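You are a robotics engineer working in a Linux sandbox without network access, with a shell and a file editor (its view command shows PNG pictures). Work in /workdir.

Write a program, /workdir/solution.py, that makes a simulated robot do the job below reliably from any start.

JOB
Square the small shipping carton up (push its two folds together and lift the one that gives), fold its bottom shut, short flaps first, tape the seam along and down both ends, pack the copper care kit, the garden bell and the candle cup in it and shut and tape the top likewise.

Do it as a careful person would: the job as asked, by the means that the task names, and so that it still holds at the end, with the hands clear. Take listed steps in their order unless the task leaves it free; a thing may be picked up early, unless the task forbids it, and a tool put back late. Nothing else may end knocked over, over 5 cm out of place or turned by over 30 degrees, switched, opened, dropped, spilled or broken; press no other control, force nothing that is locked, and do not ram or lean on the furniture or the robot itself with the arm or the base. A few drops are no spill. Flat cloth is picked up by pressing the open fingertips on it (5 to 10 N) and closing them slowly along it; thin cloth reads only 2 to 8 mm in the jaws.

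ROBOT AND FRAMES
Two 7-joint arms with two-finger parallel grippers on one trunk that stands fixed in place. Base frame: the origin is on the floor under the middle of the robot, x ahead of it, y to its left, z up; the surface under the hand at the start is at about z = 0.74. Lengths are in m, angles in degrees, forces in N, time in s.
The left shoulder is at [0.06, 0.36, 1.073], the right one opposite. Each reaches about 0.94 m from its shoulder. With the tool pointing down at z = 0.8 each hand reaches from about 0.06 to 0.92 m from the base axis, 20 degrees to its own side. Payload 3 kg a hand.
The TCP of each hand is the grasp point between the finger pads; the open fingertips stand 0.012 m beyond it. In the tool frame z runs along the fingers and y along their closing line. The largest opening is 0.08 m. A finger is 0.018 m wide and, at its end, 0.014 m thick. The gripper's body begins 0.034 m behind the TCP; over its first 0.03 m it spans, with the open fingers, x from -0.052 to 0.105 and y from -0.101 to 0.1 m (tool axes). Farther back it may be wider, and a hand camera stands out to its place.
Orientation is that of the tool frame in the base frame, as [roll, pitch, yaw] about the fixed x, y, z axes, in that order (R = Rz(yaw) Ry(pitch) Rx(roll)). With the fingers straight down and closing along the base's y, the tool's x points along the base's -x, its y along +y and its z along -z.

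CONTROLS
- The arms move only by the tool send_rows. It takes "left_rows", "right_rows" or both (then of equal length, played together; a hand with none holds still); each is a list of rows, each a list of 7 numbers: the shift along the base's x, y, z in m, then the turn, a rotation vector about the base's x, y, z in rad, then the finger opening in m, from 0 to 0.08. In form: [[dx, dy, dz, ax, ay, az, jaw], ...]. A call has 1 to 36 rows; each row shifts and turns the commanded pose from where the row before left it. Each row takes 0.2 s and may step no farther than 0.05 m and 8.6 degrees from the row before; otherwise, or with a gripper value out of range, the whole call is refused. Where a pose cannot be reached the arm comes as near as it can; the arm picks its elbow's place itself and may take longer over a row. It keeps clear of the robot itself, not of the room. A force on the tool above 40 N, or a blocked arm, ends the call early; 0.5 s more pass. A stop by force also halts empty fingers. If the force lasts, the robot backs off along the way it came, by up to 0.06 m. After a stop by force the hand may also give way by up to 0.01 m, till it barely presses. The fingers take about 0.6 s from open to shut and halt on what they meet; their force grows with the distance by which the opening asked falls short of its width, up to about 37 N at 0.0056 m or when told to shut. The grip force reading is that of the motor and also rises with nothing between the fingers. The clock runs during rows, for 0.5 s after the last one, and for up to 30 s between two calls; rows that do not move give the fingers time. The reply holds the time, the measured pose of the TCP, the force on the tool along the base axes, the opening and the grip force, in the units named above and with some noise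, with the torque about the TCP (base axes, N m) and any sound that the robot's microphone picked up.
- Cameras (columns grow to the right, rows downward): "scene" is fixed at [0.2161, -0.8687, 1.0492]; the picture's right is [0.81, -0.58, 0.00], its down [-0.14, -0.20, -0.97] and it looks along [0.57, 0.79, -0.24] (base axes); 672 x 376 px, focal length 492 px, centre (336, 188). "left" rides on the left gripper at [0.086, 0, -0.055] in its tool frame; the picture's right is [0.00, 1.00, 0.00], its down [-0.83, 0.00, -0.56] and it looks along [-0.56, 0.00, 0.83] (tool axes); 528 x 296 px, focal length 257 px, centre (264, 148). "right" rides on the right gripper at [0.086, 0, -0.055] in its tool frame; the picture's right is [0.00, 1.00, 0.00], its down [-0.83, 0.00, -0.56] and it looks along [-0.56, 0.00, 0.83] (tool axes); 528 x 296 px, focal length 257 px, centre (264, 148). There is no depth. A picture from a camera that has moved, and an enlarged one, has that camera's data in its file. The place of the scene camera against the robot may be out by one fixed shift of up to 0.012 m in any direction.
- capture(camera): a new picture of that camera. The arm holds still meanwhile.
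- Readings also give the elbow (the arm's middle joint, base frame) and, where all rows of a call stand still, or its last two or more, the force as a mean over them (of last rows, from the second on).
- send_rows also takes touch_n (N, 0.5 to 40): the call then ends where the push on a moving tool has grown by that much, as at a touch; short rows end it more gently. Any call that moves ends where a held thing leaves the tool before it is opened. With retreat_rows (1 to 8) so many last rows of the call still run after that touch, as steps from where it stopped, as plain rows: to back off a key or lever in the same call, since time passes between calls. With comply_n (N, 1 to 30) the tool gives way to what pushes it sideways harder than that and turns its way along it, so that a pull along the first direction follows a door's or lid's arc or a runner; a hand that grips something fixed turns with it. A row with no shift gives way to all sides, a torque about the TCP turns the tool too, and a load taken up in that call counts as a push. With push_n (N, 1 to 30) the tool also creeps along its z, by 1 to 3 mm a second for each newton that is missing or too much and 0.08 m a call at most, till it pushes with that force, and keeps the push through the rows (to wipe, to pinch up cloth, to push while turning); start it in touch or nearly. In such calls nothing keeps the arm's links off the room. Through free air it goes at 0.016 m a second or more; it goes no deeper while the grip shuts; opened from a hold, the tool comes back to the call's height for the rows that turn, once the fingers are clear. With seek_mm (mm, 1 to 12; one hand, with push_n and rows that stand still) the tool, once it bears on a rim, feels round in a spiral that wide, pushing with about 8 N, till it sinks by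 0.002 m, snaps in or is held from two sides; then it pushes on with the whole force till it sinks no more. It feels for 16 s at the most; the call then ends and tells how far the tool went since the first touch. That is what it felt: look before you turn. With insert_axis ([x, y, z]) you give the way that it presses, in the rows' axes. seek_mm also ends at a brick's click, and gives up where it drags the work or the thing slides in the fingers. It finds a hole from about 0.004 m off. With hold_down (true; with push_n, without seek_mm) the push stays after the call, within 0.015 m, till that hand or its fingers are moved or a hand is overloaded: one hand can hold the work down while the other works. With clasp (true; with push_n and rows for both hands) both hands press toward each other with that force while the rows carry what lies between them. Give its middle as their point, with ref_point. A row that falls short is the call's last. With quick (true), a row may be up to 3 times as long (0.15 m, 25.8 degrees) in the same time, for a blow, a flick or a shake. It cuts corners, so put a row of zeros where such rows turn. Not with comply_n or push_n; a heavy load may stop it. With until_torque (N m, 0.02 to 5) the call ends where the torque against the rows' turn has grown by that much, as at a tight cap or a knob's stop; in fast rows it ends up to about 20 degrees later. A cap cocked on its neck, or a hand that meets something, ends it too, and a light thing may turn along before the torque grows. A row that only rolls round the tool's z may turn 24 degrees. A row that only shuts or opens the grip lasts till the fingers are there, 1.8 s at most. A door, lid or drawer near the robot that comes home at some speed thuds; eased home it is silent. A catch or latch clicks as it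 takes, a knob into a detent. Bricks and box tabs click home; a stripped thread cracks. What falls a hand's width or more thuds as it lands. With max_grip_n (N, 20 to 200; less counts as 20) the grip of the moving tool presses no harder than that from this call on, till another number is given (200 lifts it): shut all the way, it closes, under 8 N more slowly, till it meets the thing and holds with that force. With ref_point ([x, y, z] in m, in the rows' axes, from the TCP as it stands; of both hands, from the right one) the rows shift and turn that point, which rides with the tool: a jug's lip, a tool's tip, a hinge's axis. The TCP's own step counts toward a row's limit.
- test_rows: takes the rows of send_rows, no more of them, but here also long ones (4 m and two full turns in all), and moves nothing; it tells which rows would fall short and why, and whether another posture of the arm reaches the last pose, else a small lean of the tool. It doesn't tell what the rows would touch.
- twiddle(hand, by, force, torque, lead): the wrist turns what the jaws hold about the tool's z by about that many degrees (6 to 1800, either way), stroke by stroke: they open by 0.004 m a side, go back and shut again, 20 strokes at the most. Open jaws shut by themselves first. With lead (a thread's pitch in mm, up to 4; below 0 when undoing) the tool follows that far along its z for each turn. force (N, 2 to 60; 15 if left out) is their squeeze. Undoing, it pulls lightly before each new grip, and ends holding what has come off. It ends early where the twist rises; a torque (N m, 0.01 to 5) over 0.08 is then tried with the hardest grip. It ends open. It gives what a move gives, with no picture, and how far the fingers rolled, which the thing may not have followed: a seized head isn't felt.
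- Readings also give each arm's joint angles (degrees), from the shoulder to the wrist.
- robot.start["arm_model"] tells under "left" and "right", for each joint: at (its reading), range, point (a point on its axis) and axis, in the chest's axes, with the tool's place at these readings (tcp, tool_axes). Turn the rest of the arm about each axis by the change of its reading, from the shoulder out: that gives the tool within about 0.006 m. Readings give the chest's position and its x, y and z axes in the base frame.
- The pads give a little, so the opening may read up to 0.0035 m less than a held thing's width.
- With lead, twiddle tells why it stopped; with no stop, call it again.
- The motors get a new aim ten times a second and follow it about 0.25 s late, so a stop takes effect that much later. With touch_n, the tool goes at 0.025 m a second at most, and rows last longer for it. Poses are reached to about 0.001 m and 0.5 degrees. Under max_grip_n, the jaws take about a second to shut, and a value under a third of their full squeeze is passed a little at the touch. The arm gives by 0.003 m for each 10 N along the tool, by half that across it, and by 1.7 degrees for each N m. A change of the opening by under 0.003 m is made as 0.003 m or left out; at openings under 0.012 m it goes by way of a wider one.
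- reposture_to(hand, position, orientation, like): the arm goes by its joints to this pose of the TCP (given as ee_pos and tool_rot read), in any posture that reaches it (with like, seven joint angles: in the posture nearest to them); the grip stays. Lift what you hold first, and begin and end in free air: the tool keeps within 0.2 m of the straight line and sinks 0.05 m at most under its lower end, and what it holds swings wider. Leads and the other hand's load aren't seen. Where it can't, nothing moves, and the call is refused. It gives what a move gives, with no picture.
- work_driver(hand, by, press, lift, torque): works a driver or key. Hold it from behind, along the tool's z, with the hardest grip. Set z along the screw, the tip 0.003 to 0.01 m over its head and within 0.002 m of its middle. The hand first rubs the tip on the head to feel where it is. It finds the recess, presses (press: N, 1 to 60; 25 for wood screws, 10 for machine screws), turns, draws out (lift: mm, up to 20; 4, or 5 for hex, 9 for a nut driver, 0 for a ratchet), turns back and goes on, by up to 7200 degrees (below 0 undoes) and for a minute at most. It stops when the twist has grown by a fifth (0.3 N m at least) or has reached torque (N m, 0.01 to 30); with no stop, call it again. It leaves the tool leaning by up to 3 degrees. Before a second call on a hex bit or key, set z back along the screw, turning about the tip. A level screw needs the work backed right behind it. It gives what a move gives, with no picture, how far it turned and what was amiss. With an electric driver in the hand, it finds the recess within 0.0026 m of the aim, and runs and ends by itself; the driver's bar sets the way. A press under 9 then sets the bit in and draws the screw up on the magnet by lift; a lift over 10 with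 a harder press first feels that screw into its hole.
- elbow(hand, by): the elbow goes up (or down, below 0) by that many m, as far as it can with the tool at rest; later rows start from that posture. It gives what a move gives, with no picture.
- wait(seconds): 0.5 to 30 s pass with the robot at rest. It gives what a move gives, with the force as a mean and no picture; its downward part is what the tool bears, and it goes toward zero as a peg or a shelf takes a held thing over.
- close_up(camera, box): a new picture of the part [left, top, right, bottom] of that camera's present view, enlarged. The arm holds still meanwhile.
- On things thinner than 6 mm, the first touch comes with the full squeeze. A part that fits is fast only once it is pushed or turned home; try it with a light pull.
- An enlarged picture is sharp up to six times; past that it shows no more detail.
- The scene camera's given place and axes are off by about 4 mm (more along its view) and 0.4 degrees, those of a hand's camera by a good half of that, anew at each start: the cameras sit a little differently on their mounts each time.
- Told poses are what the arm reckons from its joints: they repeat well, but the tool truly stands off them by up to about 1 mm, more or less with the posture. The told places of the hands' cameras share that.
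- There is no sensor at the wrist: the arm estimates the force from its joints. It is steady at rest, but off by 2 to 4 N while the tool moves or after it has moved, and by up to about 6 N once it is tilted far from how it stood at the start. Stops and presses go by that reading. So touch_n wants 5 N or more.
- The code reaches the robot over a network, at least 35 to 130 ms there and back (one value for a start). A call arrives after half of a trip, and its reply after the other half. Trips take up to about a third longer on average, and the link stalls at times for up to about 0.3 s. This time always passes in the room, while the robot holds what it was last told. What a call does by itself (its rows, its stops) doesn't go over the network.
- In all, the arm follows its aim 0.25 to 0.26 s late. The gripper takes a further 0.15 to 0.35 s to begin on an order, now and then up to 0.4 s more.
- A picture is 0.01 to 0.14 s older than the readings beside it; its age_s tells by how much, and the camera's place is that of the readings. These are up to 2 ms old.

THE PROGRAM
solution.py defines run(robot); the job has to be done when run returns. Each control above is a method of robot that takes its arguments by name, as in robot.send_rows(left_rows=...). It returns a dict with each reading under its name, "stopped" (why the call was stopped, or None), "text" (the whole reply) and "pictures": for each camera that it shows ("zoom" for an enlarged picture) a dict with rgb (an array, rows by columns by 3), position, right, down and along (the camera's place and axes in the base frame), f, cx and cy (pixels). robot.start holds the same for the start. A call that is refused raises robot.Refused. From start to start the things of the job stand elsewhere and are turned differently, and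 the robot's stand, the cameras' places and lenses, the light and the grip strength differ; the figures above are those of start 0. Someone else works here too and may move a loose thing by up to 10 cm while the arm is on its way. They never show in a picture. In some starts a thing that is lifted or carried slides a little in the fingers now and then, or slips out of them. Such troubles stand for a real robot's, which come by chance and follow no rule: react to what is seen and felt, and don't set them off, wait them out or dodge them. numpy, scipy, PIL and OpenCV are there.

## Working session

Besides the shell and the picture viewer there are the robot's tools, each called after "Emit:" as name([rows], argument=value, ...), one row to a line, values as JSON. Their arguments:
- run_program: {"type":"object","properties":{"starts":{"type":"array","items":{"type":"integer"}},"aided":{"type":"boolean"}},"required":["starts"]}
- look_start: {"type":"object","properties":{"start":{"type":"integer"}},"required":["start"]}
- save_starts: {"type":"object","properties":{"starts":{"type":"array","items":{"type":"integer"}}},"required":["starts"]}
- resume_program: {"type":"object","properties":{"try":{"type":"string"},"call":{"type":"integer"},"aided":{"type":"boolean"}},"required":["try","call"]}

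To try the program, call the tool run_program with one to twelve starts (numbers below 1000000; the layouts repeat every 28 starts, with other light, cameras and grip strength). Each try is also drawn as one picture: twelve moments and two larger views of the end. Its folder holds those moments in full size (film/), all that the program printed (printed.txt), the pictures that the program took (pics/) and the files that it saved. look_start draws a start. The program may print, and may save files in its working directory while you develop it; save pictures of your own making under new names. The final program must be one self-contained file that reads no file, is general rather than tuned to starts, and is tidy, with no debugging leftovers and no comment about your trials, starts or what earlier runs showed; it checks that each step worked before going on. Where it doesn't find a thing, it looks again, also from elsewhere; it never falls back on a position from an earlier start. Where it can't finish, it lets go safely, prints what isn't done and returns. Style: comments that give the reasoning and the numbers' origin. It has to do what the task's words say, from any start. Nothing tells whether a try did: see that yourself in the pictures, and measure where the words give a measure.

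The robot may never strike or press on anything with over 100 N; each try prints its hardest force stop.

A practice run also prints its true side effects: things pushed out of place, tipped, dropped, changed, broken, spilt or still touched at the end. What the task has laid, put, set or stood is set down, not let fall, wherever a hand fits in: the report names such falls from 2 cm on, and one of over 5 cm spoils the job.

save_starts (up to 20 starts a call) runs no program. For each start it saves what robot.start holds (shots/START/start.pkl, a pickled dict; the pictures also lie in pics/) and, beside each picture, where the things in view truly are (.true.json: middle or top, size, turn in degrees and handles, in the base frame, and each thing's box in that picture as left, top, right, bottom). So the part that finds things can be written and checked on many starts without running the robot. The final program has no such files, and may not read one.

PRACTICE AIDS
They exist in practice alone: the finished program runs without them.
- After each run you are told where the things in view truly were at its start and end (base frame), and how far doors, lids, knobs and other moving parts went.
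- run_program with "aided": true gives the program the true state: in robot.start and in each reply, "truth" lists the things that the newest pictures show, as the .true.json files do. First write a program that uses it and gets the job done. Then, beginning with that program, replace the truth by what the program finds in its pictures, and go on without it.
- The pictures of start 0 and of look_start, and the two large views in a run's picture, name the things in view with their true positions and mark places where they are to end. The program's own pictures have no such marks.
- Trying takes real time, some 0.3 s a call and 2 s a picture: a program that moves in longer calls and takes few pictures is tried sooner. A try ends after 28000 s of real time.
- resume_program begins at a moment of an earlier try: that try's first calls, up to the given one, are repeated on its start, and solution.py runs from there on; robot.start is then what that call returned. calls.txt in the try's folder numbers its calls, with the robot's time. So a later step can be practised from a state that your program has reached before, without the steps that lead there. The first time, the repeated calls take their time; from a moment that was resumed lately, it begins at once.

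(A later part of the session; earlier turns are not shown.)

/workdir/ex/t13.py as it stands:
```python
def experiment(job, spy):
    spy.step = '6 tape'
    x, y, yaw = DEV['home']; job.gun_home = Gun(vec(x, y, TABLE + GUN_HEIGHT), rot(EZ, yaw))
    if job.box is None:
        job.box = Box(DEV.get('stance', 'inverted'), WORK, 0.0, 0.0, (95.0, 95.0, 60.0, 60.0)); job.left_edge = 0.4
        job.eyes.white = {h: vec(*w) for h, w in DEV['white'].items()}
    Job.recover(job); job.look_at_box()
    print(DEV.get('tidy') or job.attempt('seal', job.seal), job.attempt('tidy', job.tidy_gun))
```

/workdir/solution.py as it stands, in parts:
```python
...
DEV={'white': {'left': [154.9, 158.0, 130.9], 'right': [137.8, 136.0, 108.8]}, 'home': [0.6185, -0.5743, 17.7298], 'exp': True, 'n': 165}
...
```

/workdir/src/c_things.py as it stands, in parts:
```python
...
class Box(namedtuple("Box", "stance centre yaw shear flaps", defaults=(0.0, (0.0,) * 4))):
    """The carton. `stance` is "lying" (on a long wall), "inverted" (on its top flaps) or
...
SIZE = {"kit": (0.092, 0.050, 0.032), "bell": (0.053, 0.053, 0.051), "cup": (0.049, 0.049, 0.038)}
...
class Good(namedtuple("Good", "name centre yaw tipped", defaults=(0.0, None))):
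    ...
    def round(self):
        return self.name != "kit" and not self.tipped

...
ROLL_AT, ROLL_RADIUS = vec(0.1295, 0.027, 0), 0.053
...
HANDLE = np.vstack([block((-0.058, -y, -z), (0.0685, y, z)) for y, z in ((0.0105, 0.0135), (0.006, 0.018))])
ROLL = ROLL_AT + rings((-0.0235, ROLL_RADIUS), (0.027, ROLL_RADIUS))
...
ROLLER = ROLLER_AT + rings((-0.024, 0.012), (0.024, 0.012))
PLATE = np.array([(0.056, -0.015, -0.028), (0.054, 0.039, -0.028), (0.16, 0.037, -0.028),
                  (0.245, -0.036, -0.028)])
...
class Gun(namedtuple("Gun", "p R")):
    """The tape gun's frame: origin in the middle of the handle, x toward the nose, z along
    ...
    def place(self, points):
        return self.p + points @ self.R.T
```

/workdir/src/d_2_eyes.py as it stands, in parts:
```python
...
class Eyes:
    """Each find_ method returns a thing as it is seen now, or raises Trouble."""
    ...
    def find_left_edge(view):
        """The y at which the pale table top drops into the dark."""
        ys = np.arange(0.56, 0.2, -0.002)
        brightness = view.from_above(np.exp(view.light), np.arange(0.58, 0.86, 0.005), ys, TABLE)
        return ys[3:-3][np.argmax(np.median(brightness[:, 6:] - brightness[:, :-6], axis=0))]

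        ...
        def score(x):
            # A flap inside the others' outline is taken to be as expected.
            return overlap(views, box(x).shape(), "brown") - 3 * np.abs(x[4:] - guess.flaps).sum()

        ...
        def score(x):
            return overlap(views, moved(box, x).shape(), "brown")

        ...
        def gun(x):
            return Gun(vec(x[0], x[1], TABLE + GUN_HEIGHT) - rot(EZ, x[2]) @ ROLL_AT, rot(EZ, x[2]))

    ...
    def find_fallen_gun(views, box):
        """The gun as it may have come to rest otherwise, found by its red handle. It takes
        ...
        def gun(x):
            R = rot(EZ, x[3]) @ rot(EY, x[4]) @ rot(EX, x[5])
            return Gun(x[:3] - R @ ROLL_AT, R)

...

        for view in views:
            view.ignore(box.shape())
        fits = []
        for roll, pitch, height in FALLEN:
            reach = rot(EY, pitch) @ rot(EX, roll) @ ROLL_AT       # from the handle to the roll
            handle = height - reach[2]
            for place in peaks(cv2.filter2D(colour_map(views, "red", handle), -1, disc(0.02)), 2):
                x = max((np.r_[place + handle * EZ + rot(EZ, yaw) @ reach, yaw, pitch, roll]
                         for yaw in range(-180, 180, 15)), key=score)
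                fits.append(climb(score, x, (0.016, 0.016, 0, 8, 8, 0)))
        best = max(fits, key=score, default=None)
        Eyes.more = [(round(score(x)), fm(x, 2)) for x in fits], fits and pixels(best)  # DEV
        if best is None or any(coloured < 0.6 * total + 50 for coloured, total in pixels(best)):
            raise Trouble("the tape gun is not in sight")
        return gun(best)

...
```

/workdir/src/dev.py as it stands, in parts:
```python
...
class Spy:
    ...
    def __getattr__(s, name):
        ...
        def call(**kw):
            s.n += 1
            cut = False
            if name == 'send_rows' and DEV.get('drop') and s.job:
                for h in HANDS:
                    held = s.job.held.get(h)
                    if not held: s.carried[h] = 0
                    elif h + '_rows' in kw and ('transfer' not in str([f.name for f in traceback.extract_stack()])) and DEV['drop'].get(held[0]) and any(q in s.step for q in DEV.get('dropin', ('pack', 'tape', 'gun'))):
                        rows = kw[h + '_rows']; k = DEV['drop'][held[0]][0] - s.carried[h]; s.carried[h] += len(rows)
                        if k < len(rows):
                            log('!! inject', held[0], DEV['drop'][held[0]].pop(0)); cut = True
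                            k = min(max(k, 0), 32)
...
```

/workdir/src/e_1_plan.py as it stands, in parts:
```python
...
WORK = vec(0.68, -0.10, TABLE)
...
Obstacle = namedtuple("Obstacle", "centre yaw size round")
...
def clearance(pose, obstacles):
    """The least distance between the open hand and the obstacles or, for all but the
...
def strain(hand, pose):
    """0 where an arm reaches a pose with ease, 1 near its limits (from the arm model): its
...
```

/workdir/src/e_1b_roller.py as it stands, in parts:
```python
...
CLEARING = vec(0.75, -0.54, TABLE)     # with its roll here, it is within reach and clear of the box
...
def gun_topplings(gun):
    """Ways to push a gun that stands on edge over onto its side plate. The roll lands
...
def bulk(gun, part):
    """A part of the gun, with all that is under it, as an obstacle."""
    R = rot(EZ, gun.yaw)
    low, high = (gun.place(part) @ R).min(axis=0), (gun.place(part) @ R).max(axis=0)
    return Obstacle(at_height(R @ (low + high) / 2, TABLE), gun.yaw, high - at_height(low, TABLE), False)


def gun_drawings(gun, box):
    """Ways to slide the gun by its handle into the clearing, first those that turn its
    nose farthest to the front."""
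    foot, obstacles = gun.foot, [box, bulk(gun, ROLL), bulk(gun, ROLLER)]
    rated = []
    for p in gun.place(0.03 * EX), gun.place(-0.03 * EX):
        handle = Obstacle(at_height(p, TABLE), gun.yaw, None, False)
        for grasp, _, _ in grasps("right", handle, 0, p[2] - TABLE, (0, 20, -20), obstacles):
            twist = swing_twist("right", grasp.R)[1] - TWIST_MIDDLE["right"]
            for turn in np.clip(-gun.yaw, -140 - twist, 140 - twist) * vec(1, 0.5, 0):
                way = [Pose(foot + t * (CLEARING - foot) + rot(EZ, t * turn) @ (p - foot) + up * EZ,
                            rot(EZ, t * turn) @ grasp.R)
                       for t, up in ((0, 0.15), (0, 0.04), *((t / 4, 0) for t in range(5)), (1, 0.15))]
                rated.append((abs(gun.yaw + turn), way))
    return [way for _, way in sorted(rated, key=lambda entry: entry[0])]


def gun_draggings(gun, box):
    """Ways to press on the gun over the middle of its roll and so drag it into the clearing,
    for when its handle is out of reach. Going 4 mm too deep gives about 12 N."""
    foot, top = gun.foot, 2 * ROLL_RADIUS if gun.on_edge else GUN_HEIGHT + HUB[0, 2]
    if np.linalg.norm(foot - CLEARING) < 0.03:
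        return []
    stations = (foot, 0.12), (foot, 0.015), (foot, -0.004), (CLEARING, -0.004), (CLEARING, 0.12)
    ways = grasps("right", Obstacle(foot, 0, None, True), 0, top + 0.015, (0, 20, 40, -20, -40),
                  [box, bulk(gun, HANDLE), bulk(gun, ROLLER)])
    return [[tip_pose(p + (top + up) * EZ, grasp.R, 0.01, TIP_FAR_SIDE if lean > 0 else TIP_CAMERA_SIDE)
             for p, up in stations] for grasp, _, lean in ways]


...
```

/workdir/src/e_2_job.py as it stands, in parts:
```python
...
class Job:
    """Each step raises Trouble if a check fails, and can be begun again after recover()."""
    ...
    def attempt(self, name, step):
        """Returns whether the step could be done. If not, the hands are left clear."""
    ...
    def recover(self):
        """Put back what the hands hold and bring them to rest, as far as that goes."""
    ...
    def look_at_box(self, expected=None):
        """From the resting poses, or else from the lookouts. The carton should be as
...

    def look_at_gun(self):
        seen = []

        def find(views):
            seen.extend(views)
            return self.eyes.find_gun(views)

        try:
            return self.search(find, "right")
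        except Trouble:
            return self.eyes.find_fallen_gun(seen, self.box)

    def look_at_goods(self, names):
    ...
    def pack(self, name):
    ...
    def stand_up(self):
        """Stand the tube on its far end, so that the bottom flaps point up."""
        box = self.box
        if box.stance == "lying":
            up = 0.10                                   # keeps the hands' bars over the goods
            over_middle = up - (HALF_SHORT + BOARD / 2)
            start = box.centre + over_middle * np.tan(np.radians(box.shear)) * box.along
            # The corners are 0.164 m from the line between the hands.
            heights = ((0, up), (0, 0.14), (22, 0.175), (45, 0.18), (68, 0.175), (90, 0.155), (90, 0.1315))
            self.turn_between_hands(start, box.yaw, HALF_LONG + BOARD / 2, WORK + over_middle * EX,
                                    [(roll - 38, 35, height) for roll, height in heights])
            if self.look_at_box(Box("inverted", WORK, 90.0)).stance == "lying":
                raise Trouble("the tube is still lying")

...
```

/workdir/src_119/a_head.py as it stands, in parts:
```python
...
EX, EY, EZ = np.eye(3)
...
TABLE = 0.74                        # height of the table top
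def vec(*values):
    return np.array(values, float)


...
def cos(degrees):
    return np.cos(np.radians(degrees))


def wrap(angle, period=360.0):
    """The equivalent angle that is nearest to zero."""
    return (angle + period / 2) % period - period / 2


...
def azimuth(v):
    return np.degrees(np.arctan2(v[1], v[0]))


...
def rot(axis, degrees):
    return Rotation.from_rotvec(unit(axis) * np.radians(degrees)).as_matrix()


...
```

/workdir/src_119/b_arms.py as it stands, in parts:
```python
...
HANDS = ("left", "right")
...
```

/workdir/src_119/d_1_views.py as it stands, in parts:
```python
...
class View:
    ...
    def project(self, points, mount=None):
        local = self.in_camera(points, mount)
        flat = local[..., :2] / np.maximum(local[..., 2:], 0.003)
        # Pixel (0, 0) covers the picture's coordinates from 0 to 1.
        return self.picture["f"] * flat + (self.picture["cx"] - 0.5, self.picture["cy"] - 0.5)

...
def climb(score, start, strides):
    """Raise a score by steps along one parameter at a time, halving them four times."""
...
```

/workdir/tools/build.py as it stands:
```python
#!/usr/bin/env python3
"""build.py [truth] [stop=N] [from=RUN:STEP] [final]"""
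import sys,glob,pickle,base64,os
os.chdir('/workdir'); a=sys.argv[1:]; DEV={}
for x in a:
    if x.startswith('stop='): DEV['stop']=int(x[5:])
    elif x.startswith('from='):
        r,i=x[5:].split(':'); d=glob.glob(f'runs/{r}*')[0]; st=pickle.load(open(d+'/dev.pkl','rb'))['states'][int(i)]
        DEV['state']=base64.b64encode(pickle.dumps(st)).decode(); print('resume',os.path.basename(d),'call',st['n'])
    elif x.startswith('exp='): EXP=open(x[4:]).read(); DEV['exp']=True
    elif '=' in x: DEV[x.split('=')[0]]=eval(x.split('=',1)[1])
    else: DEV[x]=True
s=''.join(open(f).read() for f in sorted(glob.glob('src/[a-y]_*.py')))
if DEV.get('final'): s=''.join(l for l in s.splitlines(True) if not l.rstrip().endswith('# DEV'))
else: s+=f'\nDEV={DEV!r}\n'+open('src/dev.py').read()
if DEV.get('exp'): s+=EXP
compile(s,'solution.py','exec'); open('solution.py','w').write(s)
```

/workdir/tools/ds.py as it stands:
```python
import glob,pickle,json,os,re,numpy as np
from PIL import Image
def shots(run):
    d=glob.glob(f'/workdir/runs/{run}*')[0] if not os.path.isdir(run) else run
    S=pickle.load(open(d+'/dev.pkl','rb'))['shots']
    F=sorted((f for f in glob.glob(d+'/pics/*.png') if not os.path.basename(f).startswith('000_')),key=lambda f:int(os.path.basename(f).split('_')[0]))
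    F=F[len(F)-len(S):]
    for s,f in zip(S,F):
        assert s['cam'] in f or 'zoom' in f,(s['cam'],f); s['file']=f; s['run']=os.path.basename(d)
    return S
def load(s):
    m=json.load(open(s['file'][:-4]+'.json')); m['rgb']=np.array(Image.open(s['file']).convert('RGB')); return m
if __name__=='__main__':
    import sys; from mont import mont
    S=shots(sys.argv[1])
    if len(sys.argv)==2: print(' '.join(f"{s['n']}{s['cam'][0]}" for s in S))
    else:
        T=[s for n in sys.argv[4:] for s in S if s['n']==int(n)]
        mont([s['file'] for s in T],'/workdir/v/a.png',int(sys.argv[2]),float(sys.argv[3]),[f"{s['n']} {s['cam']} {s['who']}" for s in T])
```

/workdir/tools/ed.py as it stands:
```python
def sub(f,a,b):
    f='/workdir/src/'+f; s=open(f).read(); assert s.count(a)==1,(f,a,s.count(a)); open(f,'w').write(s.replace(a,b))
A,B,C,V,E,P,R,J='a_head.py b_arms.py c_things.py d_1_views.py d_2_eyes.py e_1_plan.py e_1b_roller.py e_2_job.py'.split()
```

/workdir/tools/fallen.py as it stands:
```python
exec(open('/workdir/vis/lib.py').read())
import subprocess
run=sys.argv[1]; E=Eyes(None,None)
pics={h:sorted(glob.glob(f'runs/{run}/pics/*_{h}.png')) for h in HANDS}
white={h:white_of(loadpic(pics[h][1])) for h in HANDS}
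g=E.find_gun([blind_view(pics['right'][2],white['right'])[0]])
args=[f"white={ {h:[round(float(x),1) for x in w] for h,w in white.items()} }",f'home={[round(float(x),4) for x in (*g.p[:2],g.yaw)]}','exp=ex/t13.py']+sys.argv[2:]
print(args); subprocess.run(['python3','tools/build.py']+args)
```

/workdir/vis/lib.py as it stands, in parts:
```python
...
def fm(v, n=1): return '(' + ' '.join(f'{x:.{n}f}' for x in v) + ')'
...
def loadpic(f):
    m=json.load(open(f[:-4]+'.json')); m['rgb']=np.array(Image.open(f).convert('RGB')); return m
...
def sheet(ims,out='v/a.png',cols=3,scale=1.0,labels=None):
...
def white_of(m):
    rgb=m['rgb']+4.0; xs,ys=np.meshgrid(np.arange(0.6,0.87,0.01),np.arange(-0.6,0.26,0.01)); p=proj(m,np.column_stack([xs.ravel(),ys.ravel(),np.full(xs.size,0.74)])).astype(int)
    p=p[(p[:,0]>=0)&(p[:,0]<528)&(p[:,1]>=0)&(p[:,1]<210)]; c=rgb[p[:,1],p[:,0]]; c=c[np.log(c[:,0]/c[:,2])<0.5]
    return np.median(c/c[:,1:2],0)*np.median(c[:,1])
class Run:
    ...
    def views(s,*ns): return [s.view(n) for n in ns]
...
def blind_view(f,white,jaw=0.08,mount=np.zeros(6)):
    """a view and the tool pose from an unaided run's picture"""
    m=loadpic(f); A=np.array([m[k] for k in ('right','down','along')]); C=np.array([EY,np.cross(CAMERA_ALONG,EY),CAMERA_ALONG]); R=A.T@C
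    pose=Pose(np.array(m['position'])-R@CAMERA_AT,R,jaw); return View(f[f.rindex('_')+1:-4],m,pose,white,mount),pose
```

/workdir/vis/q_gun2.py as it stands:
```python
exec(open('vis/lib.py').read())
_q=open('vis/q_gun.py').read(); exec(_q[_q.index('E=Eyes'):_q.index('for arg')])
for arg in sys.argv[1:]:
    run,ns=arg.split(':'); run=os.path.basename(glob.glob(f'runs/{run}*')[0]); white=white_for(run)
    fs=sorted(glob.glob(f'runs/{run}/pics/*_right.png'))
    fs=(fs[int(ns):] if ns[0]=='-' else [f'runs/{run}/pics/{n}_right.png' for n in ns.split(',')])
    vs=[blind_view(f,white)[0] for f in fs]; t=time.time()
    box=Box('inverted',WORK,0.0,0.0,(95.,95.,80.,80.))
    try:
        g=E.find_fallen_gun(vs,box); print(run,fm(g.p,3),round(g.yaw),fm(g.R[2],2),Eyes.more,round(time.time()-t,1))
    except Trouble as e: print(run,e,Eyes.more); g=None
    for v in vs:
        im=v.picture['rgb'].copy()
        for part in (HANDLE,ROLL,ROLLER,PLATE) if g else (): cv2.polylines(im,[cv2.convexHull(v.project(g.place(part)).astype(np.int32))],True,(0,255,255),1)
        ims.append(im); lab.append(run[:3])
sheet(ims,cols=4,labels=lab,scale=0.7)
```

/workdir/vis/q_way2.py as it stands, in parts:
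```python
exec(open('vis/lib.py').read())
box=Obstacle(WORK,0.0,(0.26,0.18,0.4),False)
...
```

```bash
cd /workdir; cut -c1-190 runs/130_start179/log.txt | grep  "find_\|nudge\|draw_out\|===\|!!\|flip_gun" | grep -v "find_gun TROUBLE\|find_slide\|find_box\|back_off\|rest:\|posture" | (head -24; echo ...; tail -22)
```

```text
   > find_fallen_gun (0.952 -0.194 0.829) yaw -174 pitch 4 z (0.10 -1.00 0.00) foot (0.825 -0.206 0.740)
190 [333] nudge:1425<ready_gun:2043 R p(0.825 -0.207 0.876) F(0 -0 -1) g9.0 q(-4 70 16 41 24 80 -109) 
191 [340] nudge:1426<ready_gun:2043 R p(0.784 -0.392 0.857) F(-0 -0 -0) g9.0 q(-18 61 11 58 26 82 -124) 
192 [346] nudge:1426<ready_gun:2043 R p(0.750 -0.542 0.857) F(-1 1 -0) g9.0 q(-28 67 9 46 22 93 -131) 
193 [348] nudge:1427<ready_gun:2043 R p(0.750 -0.542 0.980) F(-1 0 -2) g9.0 q(-28 61 11 39 22 105 -125) 
   > find_fallen_gun TROUBLE the tape gun is not in sight met 0.16
!! recover <run_path>.Trouble: the tape gun is not in sight
   > find_fallen_gun TROUBLE the tape gun is not in sight met 0.18
!! recover <run_path>.Trouble: the tape gun is not in sight
   > find_fallen_gun (0.905 -0.361 0.760) yaw 158 pitch -3 z (-0.05 0.02 -1.00) foot (0.795 -0.288 0.740)
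249 [425] nudge:1425<ready_gun:2043 R p(0.795 -0.279 0.822) F(-0 -0 0) g10.1 q(0 52 8 76 -8 52 -79) 
250 [433] nudge:1426<ready_gun:2043 R p(0.762 -0.467 0.811) F(2 1 11) g9.5 q(-15 48 8 87 -8 46 -94) 
251 [436] nudge:1426<ready_gun:2043 R p(0.750 -0.530 0.811) F(2 5 11) g9.8 q(-20 48 8 86 -7 46 -100) 
252 [438] nudge:1427<ready_gun:2043 R p(0.748 -0.533 0.927) F(0 -0 -2) g10.1 q(-21 37 9 87 -6 56 -100) 
   > find_fallen_gun (0.862 -0.620 0.759) yaw 158 pitch -3 z (-0.06 0.02 -1.00) foot (0.752 -0.546 0.740)
262 [456] close_on_gun:2025<draw_out:1995 R p(0.835 -0.609 0.801) F(0 -1 -0) g80.1 q(-26 62 11 69 -19 30 -165) 
263 [458] close_on_gun:2026<draw_out:1995 R p(0.834 -0.609 0.771) F(1 -1 2) g80.1 q(-26 66 11 67 -20 30 -165) stopped in row 1 (right hand): the force on the tool changed by as much as was a
!! recover <run_path>.Trouble: a finger came down on the gun
   > find_fallen_gun (0.855 -0.616 0.759) yaw 158 pitch -3 z (-0.06 0.02 -1.00) foot (0.745 -0.543 0.740)
304 [516] close_on_gun:2025<draw_out:1995 R p(0.828 -0.606 0.801) F(-0 -0 -1) g80.1 q(-24 60 8 72 -17 29 -166) 
305 [519] close_on_gun:2026<draw_out:1995 R p(0.829 -0.605 0.772) F(-1 -1 2) g80.1 q(-24 64 9 70 -17 28 -166) stopped in row 2 (right hand): the force on the tool changed by as much as was a
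!! recover <run_path>.Trouble: a finger came down on the gun
   > find_fallen_gun (0.849 -0.614 0.760) yaw 158 pitch -3 z (-0.05 0.02 -1.00) foot (0.740 -0.539 0.740)
333 [561] close_on_gun:2025<draw_out:1995 R p(0.822 -0.603 0.801) F(1 -0 -1) g80.1 q(-25 58 9 75 -17 27 -165) 
...
R p(0.750 -0.543 0.814) F(1 -3 15) g9.5 q(-42 49 34 103 55 -0 -95) 
555 [939] nudge:1427<ready_gun:2043 R p(0.748 -0.540 0.929) F(-0 -0 -1) g10.1 q(-35 31 24 109 49 11 -79) 
   > find_gun (0.6924 -0.6611) 52.9 met 0.94 err (3.5 -3.2 0.0) -0.1
559 [946] close_on_gun:2025<draw_out:1995 R p(0.711 -0.637 0.809) F(-0 1 0) g80.1 q(-28 48 6 87 -7 46 -72) 
560 [948] close_on_gun:2026<draw_out:1995 R p(0.711 -0.637 0.769) F(0 -2 -1) g80.1 q(-28 52 6 86 -7 43 -72) 
561 [950] close_on_gun:2028<draw_out:1995 R p(0.711 -0.637 0.769) F(-0 -2 -1) g22.1 q(-28 52 6 86 -7 43 -72) 
562 [953] draw_out:1996<ready_gun:2043 R p(0.651 -0.566 0.769) F(2 -1 -2) g22.1 q(-16 40 -4 108 4 31 -22) 
563 [955] draw_out:1997<ready_gun:2043 R p(0.651 -0.566 0.769) F(1 -1 -2) g80.1 q(-16 40 -4 108 4 31 -22) 
564 [956] draw_out:1998<ready_gun:2043 R p(0.650 -0.566 0.919) F(0 -1 -2) g80.1 q(-15 23 -5 110 3 46 -20) 
   > find_gun (0.6247 -0.5709) -0.1 met 0.88 err (2.7 -4.0 0.0) -0.1
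   > find_gun (0.6228 -0.5679) -0.1 met 0.70 err (0.8 -1.0 0.0) -0.1
   > find_gun (0.6245 -0.5776) 17.8 met 0.90 err (3.6 -3.8 0.0) -0.2
```

View /workdir/runs/130_start179/film.png

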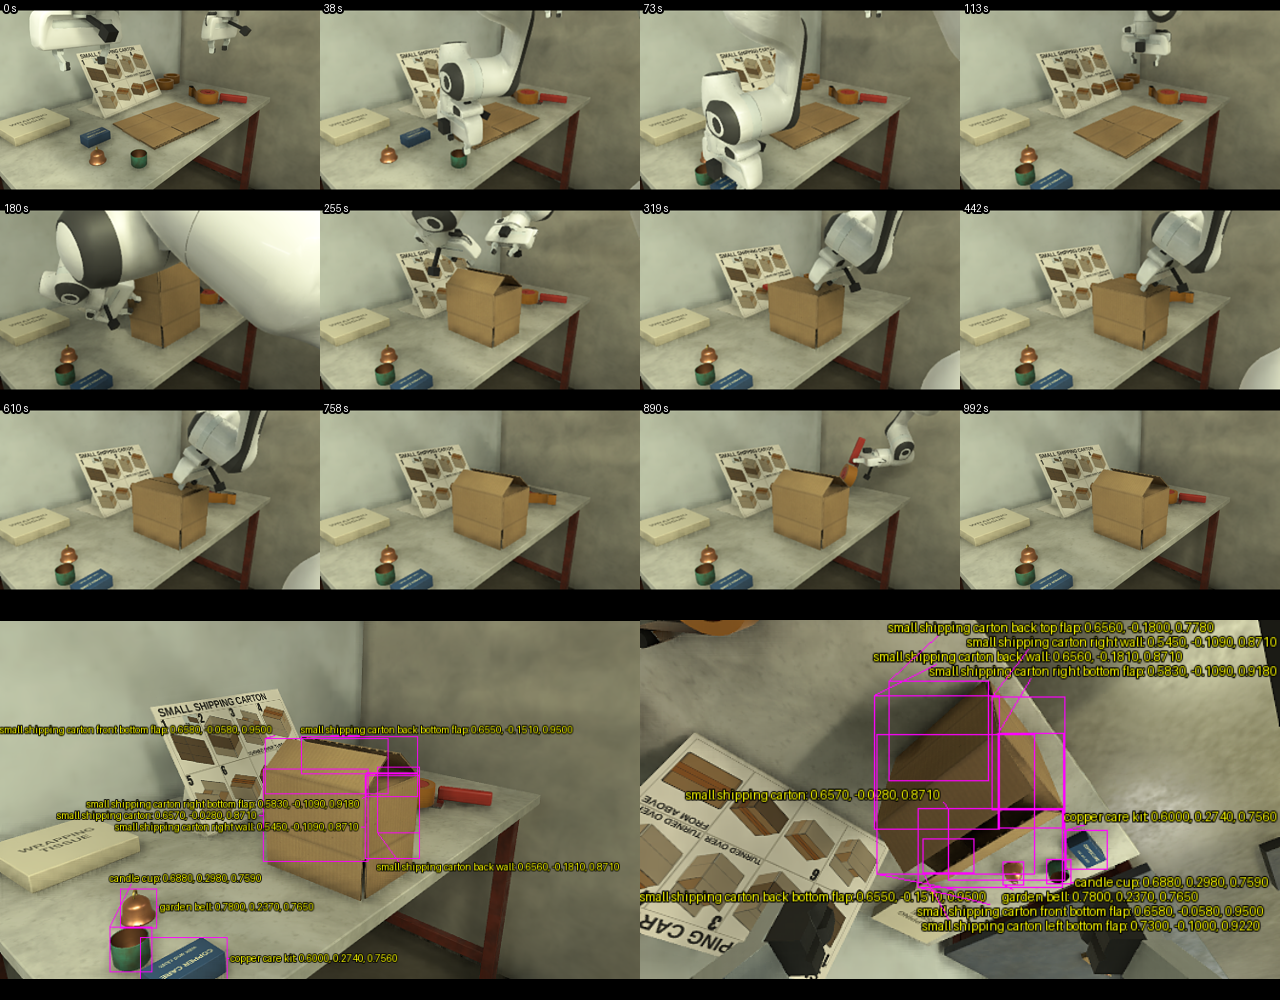

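```bash
cd /workdir && python3 - <<'EOF'
exec(open('tools/ed.py').read())
sub(R,'foot, obstacles = gun.foot, [box, bulk(gun, ROLL), bulk(gun, ROLLER)]','foot, obstacles = gun.foot, [box] + [bulk(gun, part) for part in (ROLL, ROLLER, PLATE)]')
EOF
cat > vis/q_gun3.py <<'EOF'
exec(open('vis/lib.py').read())
E=Eyes(None,None); ims=[]
run=sys.argv[1]; d=pickle.load(open(f'runs/{run}/dev.pkl','rb')); r=Run(run,d['white'])
ns=[x['n'] for x in d['shots'] if 'look_at_gun' in x['who']]
box=Box('inverted',vec(0.657,-0.105,TABLE),2.0,0.0,(95.,95.,90.,90.))
for k in map(int,sys.argv[2:]):
    vs=r.views(*ns[k:k+4])
    try: g=E.find_fallen_gun(vs,box); print(ns[k],fm(g.p,3),round(g.yaw),Eyes.more)
    except Trouble as e: print(ns[k],e,Eyes.more); x=eval(max(Eyes.more[0])[1].replace(' ',',')); R=rot(EZ,x[3])@rot(EY,x[4])@rot(EX,x[5]); g=Gun(vec(*x[:3])-R@ROLL_AT,R)
    for v in vs:
        im=v.picture['rgb'].copy()
        for part in (HANDLE,ROLL,ROLLER,PLATE): cv2.polylines(im,[cv2.convexHull(v.project(g.place(part)).astype(np.int32))],True,(0,255,255),1)
        ims.append(im)
sheet(ims,cols=4,scale=0.8)
EOF
python3 vis/q_gun3.py 130_start179 4 12 16
```

```text
195 the tape gun is not in sight ([(-204, '(1.07 -0.37 0.77 15.00 16.00 180.00)'), (-271, '(1.09 -0.36 0.77 14.00 0.00 180.00)'), (524, '(1.02 -0.40 0.79 -19.00 -25.00 -90.00)'), (487, '(1.03 -0.40 0.79 -16.00 -26.00 -90.00)'), (-1615, '(0.94 -0.39 0.79 11.00 27.00 -90.00)'), (256, '(0.83 0.02 0.79 -96.00 57.00 -90.00)')], array([[2318.5631, 4507.    ],
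       [1685.7828, 2978.    ]]))
241 (0.905 -0.361 0.760) 158 ([(5494, '(0.80 -0.29 0.77 158.00 -3.00 180.00)'), (574, '(1.06 -0.34 0.77 18.00 36.00 180.00)'), (485, '(1.03 -0.40 0.79 -16.00 -20.00 -90.00)'), (385, '(1.04 -0.40 0.79 -15.00 -28.00 -90.00)'), (-1643, '(0.95 -0.39 0.79 6.00 25.00 -90.00)'), (-395, '(0.80 0.18 0.79 3.00 54.00 -90.00)')], array([[3103.3262, 4139.    ],
       [4233.103 , 5040.    ]]))
254 (0.862 -0.620 0.759) 158 ([(5383, '(0.75 -0.55 0.77 158.00 -3.50 180.00)'), (-786, '(1.08 -0.63 0.77 15.00 -18.00 180.00)'), (728, '(1.07 -0.67 0.79 -12.00 -27.00 -90.00)'), (728, '(1.07 -0.67 0.79 -12.00 -27.00 -90.00)'), (-2909, '(0.73 -0.52 0.79 -12.00 62.00 -90.00)'), (-489, '(0.81 0.18 0.79 -4.00 48.50 -90.00)')], array([[2292.1381, 2935.    ],
       [4343.556 , 4953.    ]]))
```

View /workdir/v/a.png

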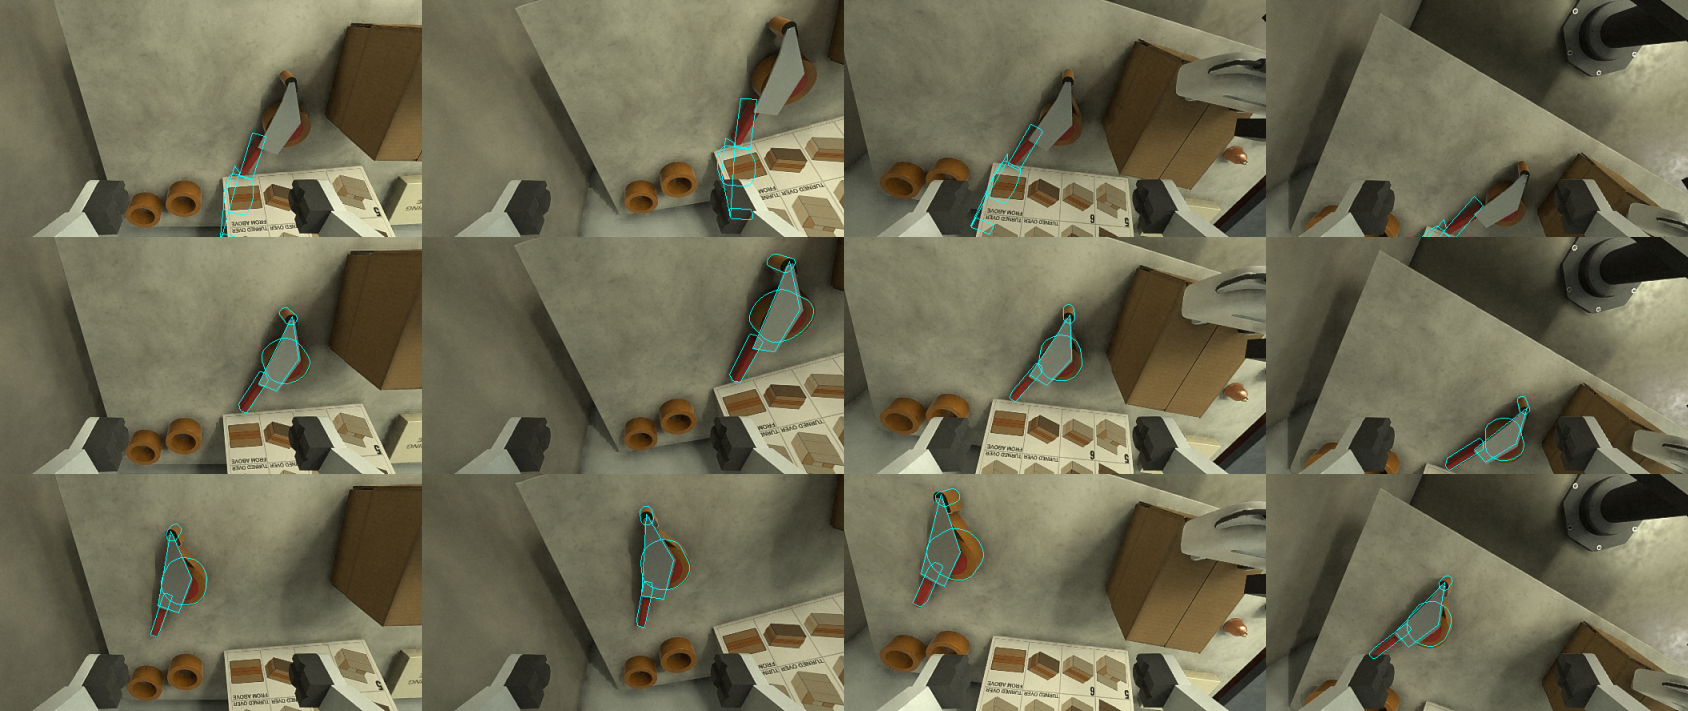

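```bash
cd /workdir && python3 - <<'EOF'
exec(open('tools/ed.py').read())
sub(E,'''                x = max((np.r_[place + handle * EZ + rot(EZ, yaw) @ reach, yaw, pitch, roll]
                         for yaw in range(-180, 180, 15)), key=score)
                fits.append(climb(score, x, (0.016, 0.016, 0, 8, 8, 0)))
''','''                for quarter in np.arange(-180, 180, 15).reshape(4, -1):
                    x = max((np.r_[place + handle * EZ + rot(EZ, yaw) @ reach, yaw, pitch, roll]
                             for yaw in quarter), key=score)
                    fits.append(climb(score, x, (0.016, 0.016, 0, 8, 8, 0)))
''')
sub(E,'Eyes.more = [(round(score(x)), fm(x, 2)) for x in fits]','Eyes.more = sorted([(round(score(x)), fm(x, 2)) for x in fits])[::-1][:2]')
EOF
time python3 vis/q_gun3.py 130_start179 4 8 12 16; python3 vis/q_gun2.py 120_start194:610,612,614,616 125:164,166,168,171 118_start179:-4 113:-4
```

```text
195 (0.905 -0.360 0.760) 158 ([(5598, '(0.79 -0.29 0.77 158.50 -3.00 180.00)'), (5598, '(0.79 -0.29 0.77 158.50 -3.00 180.00)')], array([[3105.8571, 4123.    ],
       [4302.8209, 5096.    ]]))
218 (0.904 -0.361 0.762) 158 ([(5542, '(0.79 -0.29 0.77 158.00 -2.00 180.00)'), (5542, '(0.79 -0.29 0.77 158.00 -2.00 180.00)')], array([[3119.974 , 4187.    ],
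       [4286.8453, 5085.    ]]))
241 (0.905 -0.361 0.760) 158 ([(5494, '(0.80 -0.29 0.77 158.00 -3.00 180.00)'), (5422, '(0.79 -0.29 0.77 157.00 -1.00 180.00)')], array([[3103.3262, 4139.    ],
       [4233.103 , 5040.    ]]))
254 (0.861 -0.619 0.760) 158 ([(5403, '(0.75 -0.55 0.77 -202.00 -3.00 180.00)'), (5403, '(0.75 -0.55 0.77 -202.00 -3.00 180.00)')], array([[2304.8827, 2982.    ],
       [4331.0439, 4887.    ]]))
120_start194 (0.893 -0.257 0.757) -87 (0.08 0.00 -1.00) ([(8023, '(0.87 -0.39 0.77 -87.00 -4.50 180.00)'), (8001, '(0.87 -0.39 0.77 -87.00 -4.00 180.00)')], array([[3716.4081, 4289.    ],
       [5215.1475, 5551.    ]])) 5.5
125_start160 (0.741 -0.508 0.908) 96 (-0.75 -0.66 0.00) ([(18027, '(0.73 -0.44 0.79 96.00 49.00 -90.00)'), (18027, '(0.73 -0.44 0.79 96.00 49.00 -90.00)')], array([[10201.2889, 11089.    ],
       [ 8957.2675,  9201.    ]])) 6.5
118_start179 (0.951 -0.196 0.831) -176 (-0.09 -1.00 0.00) ([(10056, '(0.82 -0.21 0.79 -175.50 5.00 -90.00)'), (10056, '(0.82 -0.21 0.79 -175.50 5.00 -90.00)')], array([[4273.3099, 4892.    ],
       [6548.3641, 6695.    ]])) 5.7
113_start153 (0.854 -0.206 0.772) -156 (0.36 -0.93 0.00) ([(10688, '(0.73 -0.26 0.79 -156.50 -21.00 -90.00)'), (10611, '(0.73 -0.26 0.79 -156.00 -22.50 -90.00)')], array([[3494.3641, 4951.    ],
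       [9004.5142, 9359.    ]])) 4.6
real	0m25.207s
user	0m25.312s
sys	0m0.068s
```

```bash
cd /workdir && head -3 runs/120_start191/printed.txt; sed -n '1,70p' runs/120_start191/calls.txt | cut -d' ' -f1,2,4 | tr '\n' ';' | sed 's/send_rows/s/g; s/capture/c/g'; cat vis/q191.py | head -20; python3 tools/fallen.py 118_start179 n=253
```

```text
Trying to pack the care kit: stopped in row 8 (left hand): the held thing left the tool; the commanded pose is now the measured one
Trying to pack the care kit: the kit is not in sight
Trying to pack the care kit: the kit is not in sight
1 2.5 s;2 2.6 c;3 2.6 c;4 4.2 s;5 4.3 c;6 5.7 s;7 5.7 c;8 7.3 s;9 7.4 c;10 7.8 test_rows;11 10.3 s;12 10.4 c;13 11.6 s;14 14.1 s;15 14.3 c;16 16.0 s;17 17.6 s;18 20.1 s;19 21.5 s;20 23.0 s;21 24.8 s;22 28.1 s;23 28.2 c;24 28.6 test_rows;25 35.1 s;26 35.1 c;27 36.4 s;28 39.0 s;29 39.0 c;30 40.6 s;31 42.3 s;32 50.0 s;33 51.8 s;34 53.1 s;35 54.7 s;36 56.4 s;37 61.2 s;38 61.2 c;39 64.0 s;40 64.1 c;41 66.5 s;42 67.9 s;43 69.9 s;44 71.0 s;45 73.0 s;46 73.0 c;47 75.9 s;48 77.1 reposture_to;49 77.1 c;50 77.2 c;51 79.8 s;52 79.8 c;53 84.0 s;54 84.0 c;55 87.0 s;56 88.1 reposture_to;57 90.7 s;58 90.7 c;59 94.9 s;60 95.0 c;61 97.5 s;62 98.6 reposture_to;63 101.6 s;64 101.7 c;65 101.7 c;66 103.3 s;67 104.5 s;68 106.0 s;69 108.8 s;70 110.2 s;exec(open('vis/lib.py').read())
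fs=sorted(glob.glob('runs/120_start191/pics/*_left.png'))
white=white_of(loadpic(fs[1]))
E=Eyes(None,None); box=Box('upright',vec(0.676,-0.1,TABLE),0.0,-2.6,(0,0,-60,-60))
ims=[];lab=[]
for f in fs[-9:]:
    v,p=blind_view(f,white); t=time.time()
    try: g=E.find_good('kit',[v],box); print(f[-12:],g,E.met,time.time()-t); ims.append(overlay(v,{'blue':g.shape()},1))
    except Trouble as e: print(f[-12:],e,time.time()-t); ims.append(v.picture['rgb'])
    lab.append(f[-12:])
sheet(ims,cols=3,labels=lab,scale=0.8)
["white={'left': [154.9, 158.0, 130.9], 'right': [137.8, 136.0, 108.8]}", 'home=[0.6185, -0.5743, 17.7298]', 'exp=ex/t13.py', 'n=253']
```

Emit:
resume_program(try="130_start179", call=253, aided=true)

```text
start 179: the program ran to its end; ended at 953 s after 343 calls; force stops 0; side effects: none; picture: runs/131_start179/film.png
truly, at the start (base frame, m): small shipping carton middle [0.733, -0.1, 0.742], turned -97.0 degrees; copper care kit middle [0.812, 0.115, 0.756], turned 89.0 degrees; small shipping carton inside top [0.684, -0.094, 0.818], turned -97.0 degrees; garden bell middle [0.703, 0.185, 0.765], turned 130.0 degrees; candle cup middle [0.595, 0.115, 0.759], turned 153.0 degrees; small shipping carton back bottom flap middle [0.621, -0.237, 0.751], turned to 0.0 degrees (shut 90.0, open 0.0); small shipping carton right bottom flap middle [0.62, -0.272, 0.744], turned to -0.0 degrees (shut 90.0, open 0.0); small shipping carton back wall middle [0.714, -0.249, 0.751], turned to 178.0 degrees (shut 90.0, open 0.0); small shipping carton front bottom flap middle [0.64, -0.088, 0.742], turned to 0.0 degrees (shut 90.0, open 0.0); small shipping carton back top flap middle [0.807, -0.261, 0.751], turned to 0.0 degrees (shut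 90.0, open 0.0); small shipping carton left bottom flap middle [0.649, -0.054, 0.748], turned to 0.0 degrees (shut 90.0, open 0.0); red tape gun middle [0.7, -0.527, 0.769], turned 17.0 degrees; small shipping carton left wall middle [0.738, -0.066, 0.748], turned to 2.0 degrees (shut 90.0, open 0.0); small shipping carton front top flap middle [0.826, -0.112, 0.742], turned to 0.0 degrees (shut 90.0, open 0.0); small shipping carton left top flap middle [0.827, -0.077, 0.748], turned to 0.0 degrees (shut 90.0, open 0.0)
truly, at the end (base frame, m): small shipping carton middle [0.658, -0.024, 0.871], turned -178.0 degrees; copper care kit middle [0.6, 0.274, 0.756], turned 90.0 degrees; garden bell middle [0.78, 0.237, 0.765], turned 133.0 degrees; candle cup middle [0.688, 0.298, 0.759], turned 92.0 degrees; small shipping carton back bottom flap middle [0.655, -0.147, 0.95], turned to 53.4 degrees (shut 90.0, open 0.0); small shipping carton front bottom flap middle [0.659, -0.054, 0.95], turned to 53.3 degrees (shut 90.0, open 0.0); small shipping carton right bottom flap middle [0.583, -0.105, 0.919], turned to 97.0 degrees (shut 90.0, open 0.0); small shipping carton back wall middle [0.656, -0.177, 0.871], turned to 92.6 degrees (shut 90.0, open 0.0); small shipping carton right wall middle [0.545, -0.104, 0.871], turned to 87.4 degrees (shut 90.0, open 0.0); small shipping carton left bottom flap middle [0.731, -0.097, 0.922], turned to 91.8 degrees (shut 90.0, open 0.0)
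truly, parts that move: small shipping carton back bottom flap turns from 90 (shut) to 0 (open) degrees: 0 at the start, 0 to 90.5 on the way, 53.4 at the end; small shipping carton right bottom flap turns from 90 (shut) to 0 (open) degrees: -0 at the start, -0 to 97.8 on the way, 97 at the end; small shipping carton back wall turns from 90 (shut) to 0 (open) degrees: 178 at the start, 92.5 to 178 on the way, 92.6 at the end; small shipping carton front bottom flap turns from 90 (shut) to 0 (open) degrees: 0 at the start, 0 to 90.4 on the way, 53.3 at the end; small shipping carton back top flap turns from 90 (shut) to 0 (open) degrees: 0 at the start, 0 to 2.5 on the way, 1.5 at the end; small shipping carton left bottom flap turns from 90 (shut) to 0 (open) degrees: 0 at the start, 0 to 92.2 on the way, 91.8 at the end; small shipping carton left wall turns from 90 (shut) to 0 (open) degrees: 2 at the start, 2 to 87.5 on the way, 87.4 at the end; small shipping carton front top flap turns from 90 (shut) to 0 (open) degrees: 0 at the start, -0.6 to 1.3 on the way, 0.5 at the end
Trying to seal: the gun does not lie where it can be taken
Trying to seal: the gun does not lie where it can be taken
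Trying to seal: the gun does not lie where it can be taken
Trying to seal: the gun does not lie where it can be taken
Trying to seal: the gun does not lie where it can be taken
Trying to seal: the gun does not lie where it can be taken
Trying to seal: the gun does not lie where it can be taken
Trying to seal: the gun does not lie where it can be taken
Trying to tidy: the gun does not lie where it can be taken
Trying to tidy: the gun does not lie where it can be taken
Trying to tidy: the gun does not lie where it can be taken
Trying to tidy: the gun does not lie where it can be taken
Trying to tidy: the gun does not lie where it can be taken
Trying to tidy: the gun does not lie where it can be taken
Trying to tidy: the gun does not lie where it can be taken
Trying to tidy: the gun does not lie where it can be taken
False False
ok 16 calls 596
```

```bash
cd /workdir && python3 - <<'EOF'
exec(open('tools/ed.py').read())
sub(R,'''    if np.linalg.norm(foot - CLEARING) < 0.03:
        return []
    stations = (foot, 0.12), (foot, 0.015), (foot, -0.004), (CLEARING, -0.004), (CLEARING, 0.12)
''','''    goal = CLEARING + 0.11 * min(0.0, cos(gun.yaw)) * EX       # nearer if the handle points away
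    if np.linalg.norm(foot - goal) < 0.02:
        return []
    stations = (foot, 0.12), (foot, 0.015), (foot, -0.004), (goal, -0.004), (goal, 0.12)
''')
EOF
cat > vis/q_way3.py <<'EOF'
exec(open('vis/lib.py').read())
box=Obstacle(WORK,0.0,(0.26,0.18,0.4),False)
for roll,pitch,h in ((0,0,0.029),(180,-3,0.027),(-90,-21,0.053),(-90,49,0.053)):
    row=[]
    for yaw in range(-180,180,20):
        R=rot(EZ,yaw)@rot(EY,pitch)@rot(EX,roll); foot=CLEARING+0.11*min(0,cos(yaw))*EX+h*EZ; g=Gun(foot-R@ROLL_AT,R)
        w=[way for way in gun_drawings(g,box) if min(clearance(p,[box]) for p in way)>0.003 and max(strain('right',p) for p in way)<1.5]
        row.append(f'{yaw}:{len(w)}' + (f'>{wrap(yaw+azimuth(w[0][-1].R[:,1])-azimuth(w[0][0].R[:,1])):.0f}' if w else '') + ('T' if gun_topplings(g) else ''))
    print(roll,pitch,*row)
EOF
python3 vis/q_way3.py; grep -n "capture\|send" runs/120_start191/calls.txt | wc -l; python3 - <<'EOF'
L=open('/workdir/runs/120_start191/calls.txt').read().splitlines()
print(';'.join(l.replace(' s send_rows','s').replace(' s capture','c') for l in L[225:300]))
EOF
```

```text
0 0 -180:9>0 -160:10>0 -140:15>0 -120:12>0 -100:30>0 -80:30>0 -60:30>-0 -40:30>0 -20:30>0 0:30>0 20:30>0 40:30>0 60:18>0 80:26>0 100:14>0 120:11>0 140:11>0 160:10>0
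180 -3 -180:4>0 -160:4>0 -140:5>0 -120:6>0 -100:21>0 -80:21>0 -60:21>-0 -40:21>0 -20:21>0 0:21>0 20:21>0 40:21>0 60:12>0 80:20>0 100:15>0 120:10>0 140:9>0 160:8>0
-90 -21 -180:2>0 -160:2>0 -140:4>0 -120:5>0 -100:12>0T -80:12>0T -60:12>-0T -40:12>0T -20:12>0T 0:12>0T 20:12>0T 40:12>0T 60:6>0T 80:10>0T 100:6>0T 120:3>0T 140:2>0T 160:2>0T
-90 49 -180:24>0 -160:24>0 -140:29>0 -120:18>0 -100:36>0T -80:36>0T -60:36>-0T -40:36>0T -20:36>0T 0:36>0T 20:36>0T 40:36>0T 60:18>0T 80:35>0T 100:32>0T 120:28>0T 140:25>0T 160:24>0T
328
226 399.9s;227 400.9s;228 402.4s;229 404.6s;230 407.3s;231 408.4 s reposture_to;232 409.8s;233 409.8c;234 409.9c;235 412.9s;236 412.9c;237 415.0s;238 415.0c;239 417.7s;240 417.8c;241 419.6s;242 419.6c;243 424.3s;244 424.3c;245 425.3s;246 426.8s;247 432.0s;248 433.4s;249 433.4c;250 433.5c;251 436.4s;252 436.4c;253 438.5s;254 438.5c;255 441.0s;256 441.0c;257 442.8s;258 442.8c;259 447.5s;260 447.5c;261 448.5s;262 450.1s;263 455.2s;264 456.6s;265 456.6c;266 456.7c;267 459.6s;268 459.6c;269 461.9s;270 461.9c;271 464.4s;272 464.4c;273 466.2s;274 466.2c;275 470.9s;276 470.9c;277 471.9s;278 473.4s;279 478.6s;280 479.9s;281 480.0c;282 480.1c;283 483.0s;284 483.1c;285 485.1s;286 485.2c;287 487.6s;288 487.6c;289 489.4s;290 489.5c;291 494.1s;292 494.1c;293 495.1s;294 496.6s;295 501.8s;296 503.1s;297 503.2c;298 503.2c;299 506.1s;300 506.2c
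```

```bash
cd /workdir && cat > ex/t18.py <<'EOF'
def experiment(job, spy):
    spy.step = '9 pack'
    job.box = Box('upright', WORK, 0.0, -2.6, (0.0, 0.0, -60.0, -60.0)); job.left_edge = 0.42
    job.eyes.white = {h: vec(*w) for h, w in DEV['white'].items()}
    Job.recover(job); job.look_at_box(); job.look_at_goods(SIZE); print(job.goods)
    print(job.attempt('pack', lambda: job.pack('kit')))
EOF
python3 - <<'EOF'
exec(open('/workdir/vis/lib.py').read())
import subprocess
run='120_start191'; pics={h:sorted(glob.glob(f'runs/{run}/pics/*_{h}.png')) for h in HANDS}
white={h:[round(float(x),1) for x in white_of(loadpic(pics[h][1]))] for h in HANDS}
E=Eyes(None,None); print(E.find_left_edge(blind_view(pics['left'][1],vec(*white['left']))[0]))
subprocess.run(['python3','tools/build.py',f'white={white}','exp=ex/t18.py','n=232','once'])
EOF
```

```text
0.44199999999999995
```

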